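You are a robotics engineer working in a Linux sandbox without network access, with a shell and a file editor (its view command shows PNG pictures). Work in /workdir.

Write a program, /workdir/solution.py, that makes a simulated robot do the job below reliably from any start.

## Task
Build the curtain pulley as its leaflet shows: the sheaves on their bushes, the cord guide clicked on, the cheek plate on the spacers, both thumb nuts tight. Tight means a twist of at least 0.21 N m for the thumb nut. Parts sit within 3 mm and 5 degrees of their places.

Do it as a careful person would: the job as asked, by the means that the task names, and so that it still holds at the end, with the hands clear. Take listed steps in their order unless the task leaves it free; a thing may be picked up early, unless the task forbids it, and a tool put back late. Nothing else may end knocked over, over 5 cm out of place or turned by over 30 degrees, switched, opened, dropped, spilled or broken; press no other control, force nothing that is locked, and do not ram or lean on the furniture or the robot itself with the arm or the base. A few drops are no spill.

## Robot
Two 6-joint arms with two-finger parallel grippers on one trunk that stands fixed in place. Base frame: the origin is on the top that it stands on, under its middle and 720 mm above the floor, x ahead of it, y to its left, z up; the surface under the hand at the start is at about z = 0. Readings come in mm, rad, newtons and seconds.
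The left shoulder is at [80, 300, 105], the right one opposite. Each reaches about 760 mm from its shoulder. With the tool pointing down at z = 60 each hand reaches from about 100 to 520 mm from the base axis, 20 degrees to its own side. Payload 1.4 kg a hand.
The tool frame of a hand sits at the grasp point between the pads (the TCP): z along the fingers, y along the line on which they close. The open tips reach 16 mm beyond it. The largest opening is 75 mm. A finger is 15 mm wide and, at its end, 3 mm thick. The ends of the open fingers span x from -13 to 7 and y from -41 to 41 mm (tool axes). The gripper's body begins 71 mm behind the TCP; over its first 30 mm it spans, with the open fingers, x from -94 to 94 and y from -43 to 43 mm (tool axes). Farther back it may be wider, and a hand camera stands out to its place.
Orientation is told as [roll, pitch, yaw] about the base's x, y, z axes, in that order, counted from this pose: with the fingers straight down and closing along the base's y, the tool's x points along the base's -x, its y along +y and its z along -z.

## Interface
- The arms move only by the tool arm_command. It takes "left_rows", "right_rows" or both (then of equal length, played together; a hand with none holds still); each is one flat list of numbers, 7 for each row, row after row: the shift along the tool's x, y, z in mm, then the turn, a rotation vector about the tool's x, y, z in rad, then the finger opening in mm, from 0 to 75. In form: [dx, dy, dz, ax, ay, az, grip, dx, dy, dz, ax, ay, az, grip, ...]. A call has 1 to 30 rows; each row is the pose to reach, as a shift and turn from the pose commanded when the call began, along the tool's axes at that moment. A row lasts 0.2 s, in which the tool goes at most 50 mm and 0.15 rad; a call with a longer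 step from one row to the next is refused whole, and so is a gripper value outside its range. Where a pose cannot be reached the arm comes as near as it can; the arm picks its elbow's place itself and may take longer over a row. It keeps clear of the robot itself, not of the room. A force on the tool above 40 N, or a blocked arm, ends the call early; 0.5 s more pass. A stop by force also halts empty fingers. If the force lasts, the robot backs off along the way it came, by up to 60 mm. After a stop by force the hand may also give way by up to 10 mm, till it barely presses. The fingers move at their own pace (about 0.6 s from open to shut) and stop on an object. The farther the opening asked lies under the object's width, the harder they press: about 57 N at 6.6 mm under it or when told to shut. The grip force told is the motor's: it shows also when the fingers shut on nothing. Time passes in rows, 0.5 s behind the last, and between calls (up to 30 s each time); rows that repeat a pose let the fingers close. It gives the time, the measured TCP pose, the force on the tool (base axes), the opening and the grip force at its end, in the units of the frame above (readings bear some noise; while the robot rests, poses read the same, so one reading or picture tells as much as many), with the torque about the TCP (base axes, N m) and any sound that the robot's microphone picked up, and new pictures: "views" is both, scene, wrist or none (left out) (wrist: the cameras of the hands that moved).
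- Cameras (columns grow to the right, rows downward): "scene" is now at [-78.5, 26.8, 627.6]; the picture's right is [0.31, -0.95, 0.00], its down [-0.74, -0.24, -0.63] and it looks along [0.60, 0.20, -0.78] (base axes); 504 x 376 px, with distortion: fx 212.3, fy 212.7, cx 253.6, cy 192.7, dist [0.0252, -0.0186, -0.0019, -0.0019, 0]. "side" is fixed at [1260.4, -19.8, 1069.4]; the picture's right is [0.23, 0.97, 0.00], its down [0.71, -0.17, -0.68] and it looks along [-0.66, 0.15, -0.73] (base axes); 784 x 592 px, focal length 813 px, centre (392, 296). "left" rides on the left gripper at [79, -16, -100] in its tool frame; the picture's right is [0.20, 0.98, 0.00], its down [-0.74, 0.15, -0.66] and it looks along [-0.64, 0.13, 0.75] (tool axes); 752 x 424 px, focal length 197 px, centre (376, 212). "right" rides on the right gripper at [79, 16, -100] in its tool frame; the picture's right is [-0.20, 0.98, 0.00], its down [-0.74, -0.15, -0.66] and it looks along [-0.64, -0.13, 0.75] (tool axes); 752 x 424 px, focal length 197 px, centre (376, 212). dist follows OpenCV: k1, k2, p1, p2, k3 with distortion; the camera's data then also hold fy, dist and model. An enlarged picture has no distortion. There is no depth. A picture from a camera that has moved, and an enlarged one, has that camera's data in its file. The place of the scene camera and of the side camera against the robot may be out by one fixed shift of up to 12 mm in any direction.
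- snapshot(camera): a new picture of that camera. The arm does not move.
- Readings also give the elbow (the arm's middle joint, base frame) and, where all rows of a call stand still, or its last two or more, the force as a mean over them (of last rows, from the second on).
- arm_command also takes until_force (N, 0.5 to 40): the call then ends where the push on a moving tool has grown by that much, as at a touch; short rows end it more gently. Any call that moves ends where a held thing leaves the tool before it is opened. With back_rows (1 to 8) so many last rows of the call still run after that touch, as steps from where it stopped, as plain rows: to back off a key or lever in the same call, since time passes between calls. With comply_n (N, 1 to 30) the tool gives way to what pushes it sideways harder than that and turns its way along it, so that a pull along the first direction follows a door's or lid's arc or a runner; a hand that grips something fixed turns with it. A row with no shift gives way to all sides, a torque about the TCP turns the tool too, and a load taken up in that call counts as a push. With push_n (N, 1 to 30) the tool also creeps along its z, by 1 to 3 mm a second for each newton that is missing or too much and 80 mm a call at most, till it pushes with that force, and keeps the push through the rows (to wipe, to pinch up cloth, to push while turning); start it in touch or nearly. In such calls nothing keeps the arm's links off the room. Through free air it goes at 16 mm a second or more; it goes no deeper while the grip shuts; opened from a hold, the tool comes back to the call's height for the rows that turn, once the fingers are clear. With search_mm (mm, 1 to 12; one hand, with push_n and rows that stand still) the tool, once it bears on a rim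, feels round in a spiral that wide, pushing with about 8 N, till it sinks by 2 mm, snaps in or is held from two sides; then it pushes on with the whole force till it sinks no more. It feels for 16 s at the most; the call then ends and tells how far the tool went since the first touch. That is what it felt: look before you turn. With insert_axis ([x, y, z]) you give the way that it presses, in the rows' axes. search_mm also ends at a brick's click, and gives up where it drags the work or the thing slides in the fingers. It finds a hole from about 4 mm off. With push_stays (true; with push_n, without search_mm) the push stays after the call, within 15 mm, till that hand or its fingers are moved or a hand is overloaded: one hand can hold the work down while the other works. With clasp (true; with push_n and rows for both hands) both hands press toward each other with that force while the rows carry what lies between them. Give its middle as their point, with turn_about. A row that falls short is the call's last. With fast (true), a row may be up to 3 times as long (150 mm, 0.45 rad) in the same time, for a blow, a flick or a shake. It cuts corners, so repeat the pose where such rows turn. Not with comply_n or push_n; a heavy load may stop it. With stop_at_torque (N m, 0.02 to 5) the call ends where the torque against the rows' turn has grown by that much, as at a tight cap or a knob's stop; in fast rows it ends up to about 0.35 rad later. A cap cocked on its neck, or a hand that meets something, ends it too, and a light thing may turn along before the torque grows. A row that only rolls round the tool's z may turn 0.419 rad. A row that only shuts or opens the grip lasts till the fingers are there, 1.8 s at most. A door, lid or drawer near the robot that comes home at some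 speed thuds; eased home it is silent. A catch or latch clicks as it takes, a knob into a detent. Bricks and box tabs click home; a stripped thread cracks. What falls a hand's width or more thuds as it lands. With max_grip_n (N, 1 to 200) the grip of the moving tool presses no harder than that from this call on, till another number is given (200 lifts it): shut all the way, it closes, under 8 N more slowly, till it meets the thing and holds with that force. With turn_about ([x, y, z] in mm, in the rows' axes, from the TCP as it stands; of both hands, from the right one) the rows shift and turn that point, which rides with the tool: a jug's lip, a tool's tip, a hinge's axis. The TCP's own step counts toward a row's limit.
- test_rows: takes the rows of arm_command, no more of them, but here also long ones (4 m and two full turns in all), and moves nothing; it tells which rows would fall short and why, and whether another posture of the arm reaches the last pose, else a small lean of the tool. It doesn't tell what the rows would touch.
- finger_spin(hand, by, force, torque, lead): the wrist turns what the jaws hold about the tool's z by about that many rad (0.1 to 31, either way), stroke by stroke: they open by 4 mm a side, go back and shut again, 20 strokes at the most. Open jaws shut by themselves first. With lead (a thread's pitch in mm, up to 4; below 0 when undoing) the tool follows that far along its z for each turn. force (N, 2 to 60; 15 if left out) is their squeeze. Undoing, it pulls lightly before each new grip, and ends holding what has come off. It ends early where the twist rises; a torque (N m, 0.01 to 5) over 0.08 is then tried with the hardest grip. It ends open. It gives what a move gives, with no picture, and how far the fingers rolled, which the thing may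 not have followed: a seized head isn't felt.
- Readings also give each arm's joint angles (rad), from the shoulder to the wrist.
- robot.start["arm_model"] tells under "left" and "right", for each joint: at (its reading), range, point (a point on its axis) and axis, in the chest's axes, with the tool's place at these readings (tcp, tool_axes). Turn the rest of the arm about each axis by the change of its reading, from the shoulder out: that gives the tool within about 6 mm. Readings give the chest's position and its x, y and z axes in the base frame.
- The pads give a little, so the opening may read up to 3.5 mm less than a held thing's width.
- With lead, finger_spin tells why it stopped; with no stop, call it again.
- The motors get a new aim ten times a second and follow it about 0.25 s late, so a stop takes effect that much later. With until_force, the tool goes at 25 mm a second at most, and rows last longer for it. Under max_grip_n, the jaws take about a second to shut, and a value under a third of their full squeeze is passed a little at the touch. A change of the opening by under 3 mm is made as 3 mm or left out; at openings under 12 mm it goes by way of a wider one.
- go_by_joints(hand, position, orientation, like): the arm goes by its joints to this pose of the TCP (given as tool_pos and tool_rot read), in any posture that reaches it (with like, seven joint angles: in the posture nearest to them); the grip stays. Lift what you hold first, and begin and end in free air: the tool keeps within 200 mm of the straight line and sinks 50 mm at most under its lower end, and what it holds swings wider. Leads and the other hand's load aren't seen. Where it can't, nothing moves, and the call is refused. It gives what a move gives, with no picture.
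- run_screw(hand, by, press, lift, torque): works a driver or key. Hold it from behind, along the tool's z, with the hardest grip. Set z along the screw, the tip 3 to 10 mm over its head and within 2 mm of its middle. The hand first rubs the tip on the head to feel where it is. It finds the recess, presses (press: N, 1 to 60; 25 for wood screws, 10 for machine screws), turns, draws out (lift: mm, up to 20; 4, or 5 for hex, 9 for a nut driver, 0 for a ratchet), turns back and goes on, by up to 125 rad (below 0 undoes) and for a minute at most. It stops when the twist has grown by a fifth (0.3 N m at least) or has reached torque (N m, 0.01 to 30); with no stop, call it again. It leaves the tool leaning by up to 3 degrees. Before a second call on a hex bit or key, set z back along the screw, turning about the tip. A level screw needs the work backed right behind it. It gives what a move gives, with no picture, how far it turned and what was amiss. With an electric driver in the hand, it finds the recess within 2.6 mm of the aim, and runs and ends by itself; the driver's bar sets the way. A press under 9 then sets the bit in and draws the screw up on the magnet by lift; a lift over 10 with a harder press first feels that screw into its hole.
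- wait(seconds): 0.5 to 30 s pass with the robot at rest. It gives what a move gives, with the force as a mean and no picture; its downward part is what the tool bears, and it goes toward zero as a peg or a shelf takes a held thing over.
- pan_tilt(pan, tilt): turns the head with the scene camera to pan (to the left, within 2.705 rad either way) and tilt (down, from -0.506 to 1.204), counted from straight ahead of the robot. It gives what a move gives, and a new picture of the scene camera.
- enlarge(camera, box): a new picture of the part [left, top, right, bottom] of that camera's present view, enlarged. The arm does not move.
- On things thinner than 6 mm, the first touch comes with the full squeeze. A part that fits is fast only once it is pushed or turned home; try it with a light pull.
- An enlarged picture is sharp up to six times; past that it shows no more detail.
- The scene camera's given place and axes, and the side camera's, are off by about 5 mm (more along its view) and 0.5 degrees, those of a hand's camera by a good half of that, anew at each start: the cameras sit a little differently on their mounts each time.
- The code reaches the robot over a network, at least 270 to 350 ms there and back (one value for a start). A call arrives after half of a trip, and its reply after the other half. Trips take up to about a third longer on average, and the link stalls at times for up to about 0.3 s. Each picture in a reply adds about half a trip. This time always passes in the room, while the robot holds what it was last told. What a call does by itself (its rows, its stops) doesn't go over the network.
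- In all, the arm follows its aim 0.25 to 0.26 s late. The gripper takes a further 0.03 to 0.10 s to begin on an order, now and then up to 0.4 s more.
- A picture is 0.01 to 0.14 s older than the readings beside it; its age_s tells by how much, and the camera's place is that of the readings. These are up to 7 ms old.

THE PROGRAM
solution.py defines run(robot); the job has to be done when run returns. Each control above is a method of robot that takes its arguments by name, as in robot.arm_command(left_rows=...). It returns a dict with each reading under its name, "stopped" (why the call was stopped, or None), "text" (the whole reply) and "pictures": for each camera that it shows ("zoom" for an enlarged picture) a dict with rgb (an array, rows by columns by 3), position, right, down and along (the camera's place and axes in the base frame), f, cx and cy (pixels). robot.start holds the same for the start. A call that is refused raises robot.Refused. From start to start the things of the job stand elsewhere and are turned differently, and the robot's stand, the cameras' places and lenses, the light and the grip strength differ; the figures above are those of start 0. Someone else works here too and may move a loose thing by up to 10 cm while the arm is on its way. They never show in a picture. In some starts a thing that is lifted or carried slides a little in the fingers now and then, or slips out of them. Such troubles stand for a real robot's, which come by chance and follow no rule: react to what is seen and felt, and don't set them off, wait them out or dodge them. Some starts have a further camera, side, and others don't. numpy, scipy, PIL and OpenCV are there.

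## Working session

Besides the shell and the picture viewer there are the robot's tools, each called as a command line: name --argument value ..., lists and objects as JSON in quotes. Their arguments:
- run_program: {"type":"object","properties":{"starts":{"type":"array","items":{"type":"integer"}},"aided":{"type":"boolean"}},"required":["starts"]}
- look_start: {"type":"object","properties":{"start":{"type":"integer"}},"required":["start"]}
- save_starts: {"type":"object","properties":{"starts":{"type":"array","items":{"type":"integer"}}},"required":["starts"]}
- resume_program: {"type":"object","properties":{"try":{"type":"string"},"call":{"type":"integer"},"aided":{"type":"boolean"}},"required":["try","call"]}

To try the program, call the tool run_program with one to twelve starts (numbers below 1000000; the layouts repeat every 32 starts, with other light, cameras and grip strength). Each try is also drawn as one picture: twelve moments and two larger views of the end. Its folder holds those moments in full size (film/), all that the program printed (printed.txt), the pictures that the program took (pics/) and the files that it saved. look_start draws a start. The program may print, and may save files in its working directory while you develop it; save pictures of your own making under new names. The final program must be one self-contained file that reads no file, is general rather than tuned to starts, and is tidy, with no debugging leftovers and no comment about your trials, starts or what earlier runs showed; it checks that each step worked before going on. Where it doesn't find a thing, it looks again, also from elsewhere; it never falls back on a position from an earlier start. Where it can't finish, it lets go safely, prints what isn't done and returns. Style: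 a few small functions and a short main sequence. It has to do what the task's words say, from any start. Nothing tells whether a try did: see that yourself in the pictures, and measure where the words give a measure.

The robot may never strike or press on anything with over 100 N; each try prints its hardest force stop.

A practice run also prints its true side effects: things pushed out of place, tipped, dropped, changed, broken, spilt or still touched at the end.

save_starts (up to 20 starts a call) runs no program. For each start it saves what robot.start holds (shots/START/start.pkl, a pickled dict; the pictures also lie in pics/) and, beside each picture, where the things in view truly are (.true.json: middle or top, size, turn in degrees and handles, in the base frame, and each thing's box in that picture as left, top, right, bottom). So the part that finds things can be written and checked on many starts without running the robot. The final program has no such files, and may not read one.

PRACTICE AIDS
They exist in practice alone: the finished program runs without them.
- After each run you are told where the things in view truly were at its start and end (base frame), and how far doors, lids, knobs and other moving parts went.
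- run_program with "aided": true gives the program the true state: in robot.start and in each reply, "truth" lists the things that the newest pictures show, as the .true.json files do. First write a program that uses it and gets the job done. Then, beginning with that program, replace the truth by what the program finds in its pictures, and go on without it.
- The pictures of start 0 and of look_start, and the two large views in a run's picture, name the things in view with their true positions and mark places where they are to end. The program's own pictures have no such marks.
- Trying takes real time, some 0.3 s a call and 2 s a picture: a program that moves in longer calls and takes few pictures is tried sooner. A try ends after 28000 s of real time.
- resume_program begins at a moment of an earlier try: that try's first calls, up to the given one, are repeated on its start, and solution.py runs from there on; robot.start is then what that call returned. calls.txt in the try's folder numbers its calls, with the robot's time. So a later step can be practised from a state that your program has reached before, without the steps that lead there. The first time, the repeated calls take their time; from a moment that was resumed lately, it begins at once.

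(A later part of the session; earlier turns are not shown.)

```bash
cd /workdir/runs; for d in 074_* 075_*; do echo "== $d"; cut -c1-170 $d/printed.txt; done; ls 075_start579; ls ../dev | head -80
```

```text
== 074_start547
The thumb nut is tight at 0.44 N m.
The thumb nut is tight at 0.44 N m.
The pulley is built.
== 074_start550
Trouble: the hand does not come to rest at the bush.
Trouble: the hand does not come to rest at the bush.
The thumb nut is tight at 0.57 N m.
The thumb nut is tight at 0.58 N m.
The pulley is built.
== 074_start553
The thumb nut is tight at 0.40 N m.
The thumb nut is tight at 0.57 N m.
The pulley is built.
== 074_start556
The thumb nut is tight at 0.44 N m.
The thumb nut is tight at 0.42 N m.
The pulley is built.
== 074_start557
Trouble: the bush is not seen in the hand.
The thumb nut is tight at 0.45 N m.
The thumb nut is tight at 0.53 N m.
The pulley is built.
== 074_start559
The thumb nut is tight at 0.48 N m.
The thumb nut is tight at 0.50 N m.
The pulley is built.
== 074_start561
Trouble: the left arm was stopped: stopped in row 5 (left hand): the held thing left the tool; the commanded pose is now the measured one.
Trouble: the white sheave is not seen in the hand.
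The thumb nut is tight at 0.43 N m.
The thumb nut is tight at 0.45 N m.
The pulley is built.
== 074_start562
The thumb nut is tight at 0.40 N m.
The thumb nut is tight at 0.40 N m.
The pulley is built.
== 074_start563
The thumb nut is tight at 0.41 N m.
The thumb nut is tight at 0.48 N m.
The pulley is built.
== 074_start564
The thumb nut is tight at 0.45 N m.
The thumb nut is tight at 0.53 N m.
The pulley is built.
== 074_start565
Trouble: the left arm was stopped: stopped in row 1 (left hand): the held thing left the tool; the commanded pose is now the measured one.
The thumb nut is tight at 0.53 N m.
Trouble: the hand does not come to rest at the thumb nut.
The thumb nut is tight at 0.40 N m.
The pulley is built.
== 074_start566
The thumb nut is tight at 0.53 N m.
The thumb nut is tight at 0.47 N m.
The pulley is built.
== 075_start567
Trouble: the right arm was stopped: stopped in row 12 (right hand): the held thing left the tool; the commanded pose is now the measured one.
Trouble: the right arm was stopped: stopped in row 1 (right hand): the held thing left the tool; the commanded pose is now the measured one.
Trouble: the right arm was stopped: stopped in row 7 (right hand): the held thing left the tool; the commanded pose is now the measured one.
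Trouble: the cord guide is not where it was.
Trouble: the cord guide is not where it was.
The thumb nut is tight at 0.53 N m.
The thumb nut is tight at 0.41 N m.
The pulley is built.
== 075_start568
The thumb nut is tight at 0.50 N m.
The thumb nut is tight at 0.44 N m.
The pulley is built.
== 075_start569
The thumb nut is tight at 0.49 N m.
The thumb nut is tight at 0.49 N m.
The pulley is built.
== 075_start570
Trouble: the left arm was stopped: stopped in row 13 (left hand): the held thing left the tool; the commanded pose is now the measured one.
Trouble: the left arm was stopped: stopped in row 10 (left hand): the held thing left the tool; the commanded pose is now the measured one.
Trouble: the cord guide is not where it was.
The thumb nut is tight at 0.52 N m.
The thumb nut is tight at 0.51 N m.
The pulley is built.
== 075_start571
The thumb nut is tight at 0.47 N m.
The thumb nut is tight at 0.44 N m.
The pulley is built.
== 075_start572
The thumb nut is tight at 0.47 N m.
The thumb nut is tight at 0.41 N m.
The pulley is built.
== 075_start573
The thumb nut is tight at 0.50 N m.
The thumb nut is tight at 0.41 N m.
The pulley is built.
== 075_start574
The thumb nut is tight at 0.48 N m.
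The thumb nut is tight at 0.47 N m.
The pulley is built.
== 075_start575
The thumb nut is tight at 0.65 N m.
Trouble: the thumb nut is not seen on its pins.
Trouble: the thumb nut is not where it was.
The thumb nut is tight at 0.41 N m.
The pulley is built.
== 075_start576
The thumb nut is tight at 0.42 N m.
The thumb nut is tight at 0.41 N m.
The pulley is built.
== 075_start579
Trouble: the bush is not where it was.
The thumb nut is tight at 0.48 N m.
Trouble: the thumb nut did not go on.
The thumb nut is tight at 0.45 N m.
The pulley is built.
== 075_start585
Trouble: the left arm was stopped: stopped in row 13 (left hand): the held thing left the tool; the commanded pose is now the measured one.
Trouble: the left arm was stopped: stopped in row 5 (left hand): the held thing left the tool; the commanded pose is now the measured one.
Trouble: no spacer is to be found.
Trouble: no hand can bring the spacer to its seat.
Trouble: no hand can bring the spacer to its seat.
Trouble: no hand can bring the spacer to its seat.
Trouble: no hand can bring the spacer to its seat.
Trouble: no hand can bring the spacer to its seat.
Stopped: the spacer could not be fitted. Not done: spacer, cord guide, cheek plate, thumb nut, thumb nut.
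calls.txt
film
film.png
pics
printed.txt
solution.py
ba.py
build.py
cal1.pkl
cal1.py
cal2.py
cal3.pkl
cal3.py
col.py
ed.py
ends.py
env.py
ff.pkl
ff2.pkl
fing2.py
fing3.py
geo2.py
geo3.py
geo4.py
geo5.py
geo6.py
geo_frame.py
hook.pkl
layouts.png
layouts.py
load.py
mk.sh
mos.py
s.png
s2.png
sheet.py
t63.py
t_9.py
t_body.py
t_bush.py
t_ck.py
t_col.py
t_dist.py
t_end.py
t_err.py
t_fall.py
t_find.py
t_fing.py
t_guide.py
t_guide2.py
t_guide3.py
t_guide4.py
t_hold.py
t_hook.py
t_hook2.py
t_hook3.py
t_k.py
t_kin.py
t_l9.py
t_l9b.py
t_l9c.py
t_l9d.py
t_l9e.py
t_leaf.py
t_leaf2.py
t_leaf3.py
t_leaf4.py
t_lf2.py
t_lf67.py
t_ly.py
t_ly2.py
t_mos.py
t_mount.py
t_mount2.py
t_mount3.py
t_moved.py
t_moved2.py
t_nudge.py
t_one.py
t_peek.py
t_pl.py
t_pl2.py
t_pl3.py
t_plan.py
t_probe.py
t_probe2.py
```

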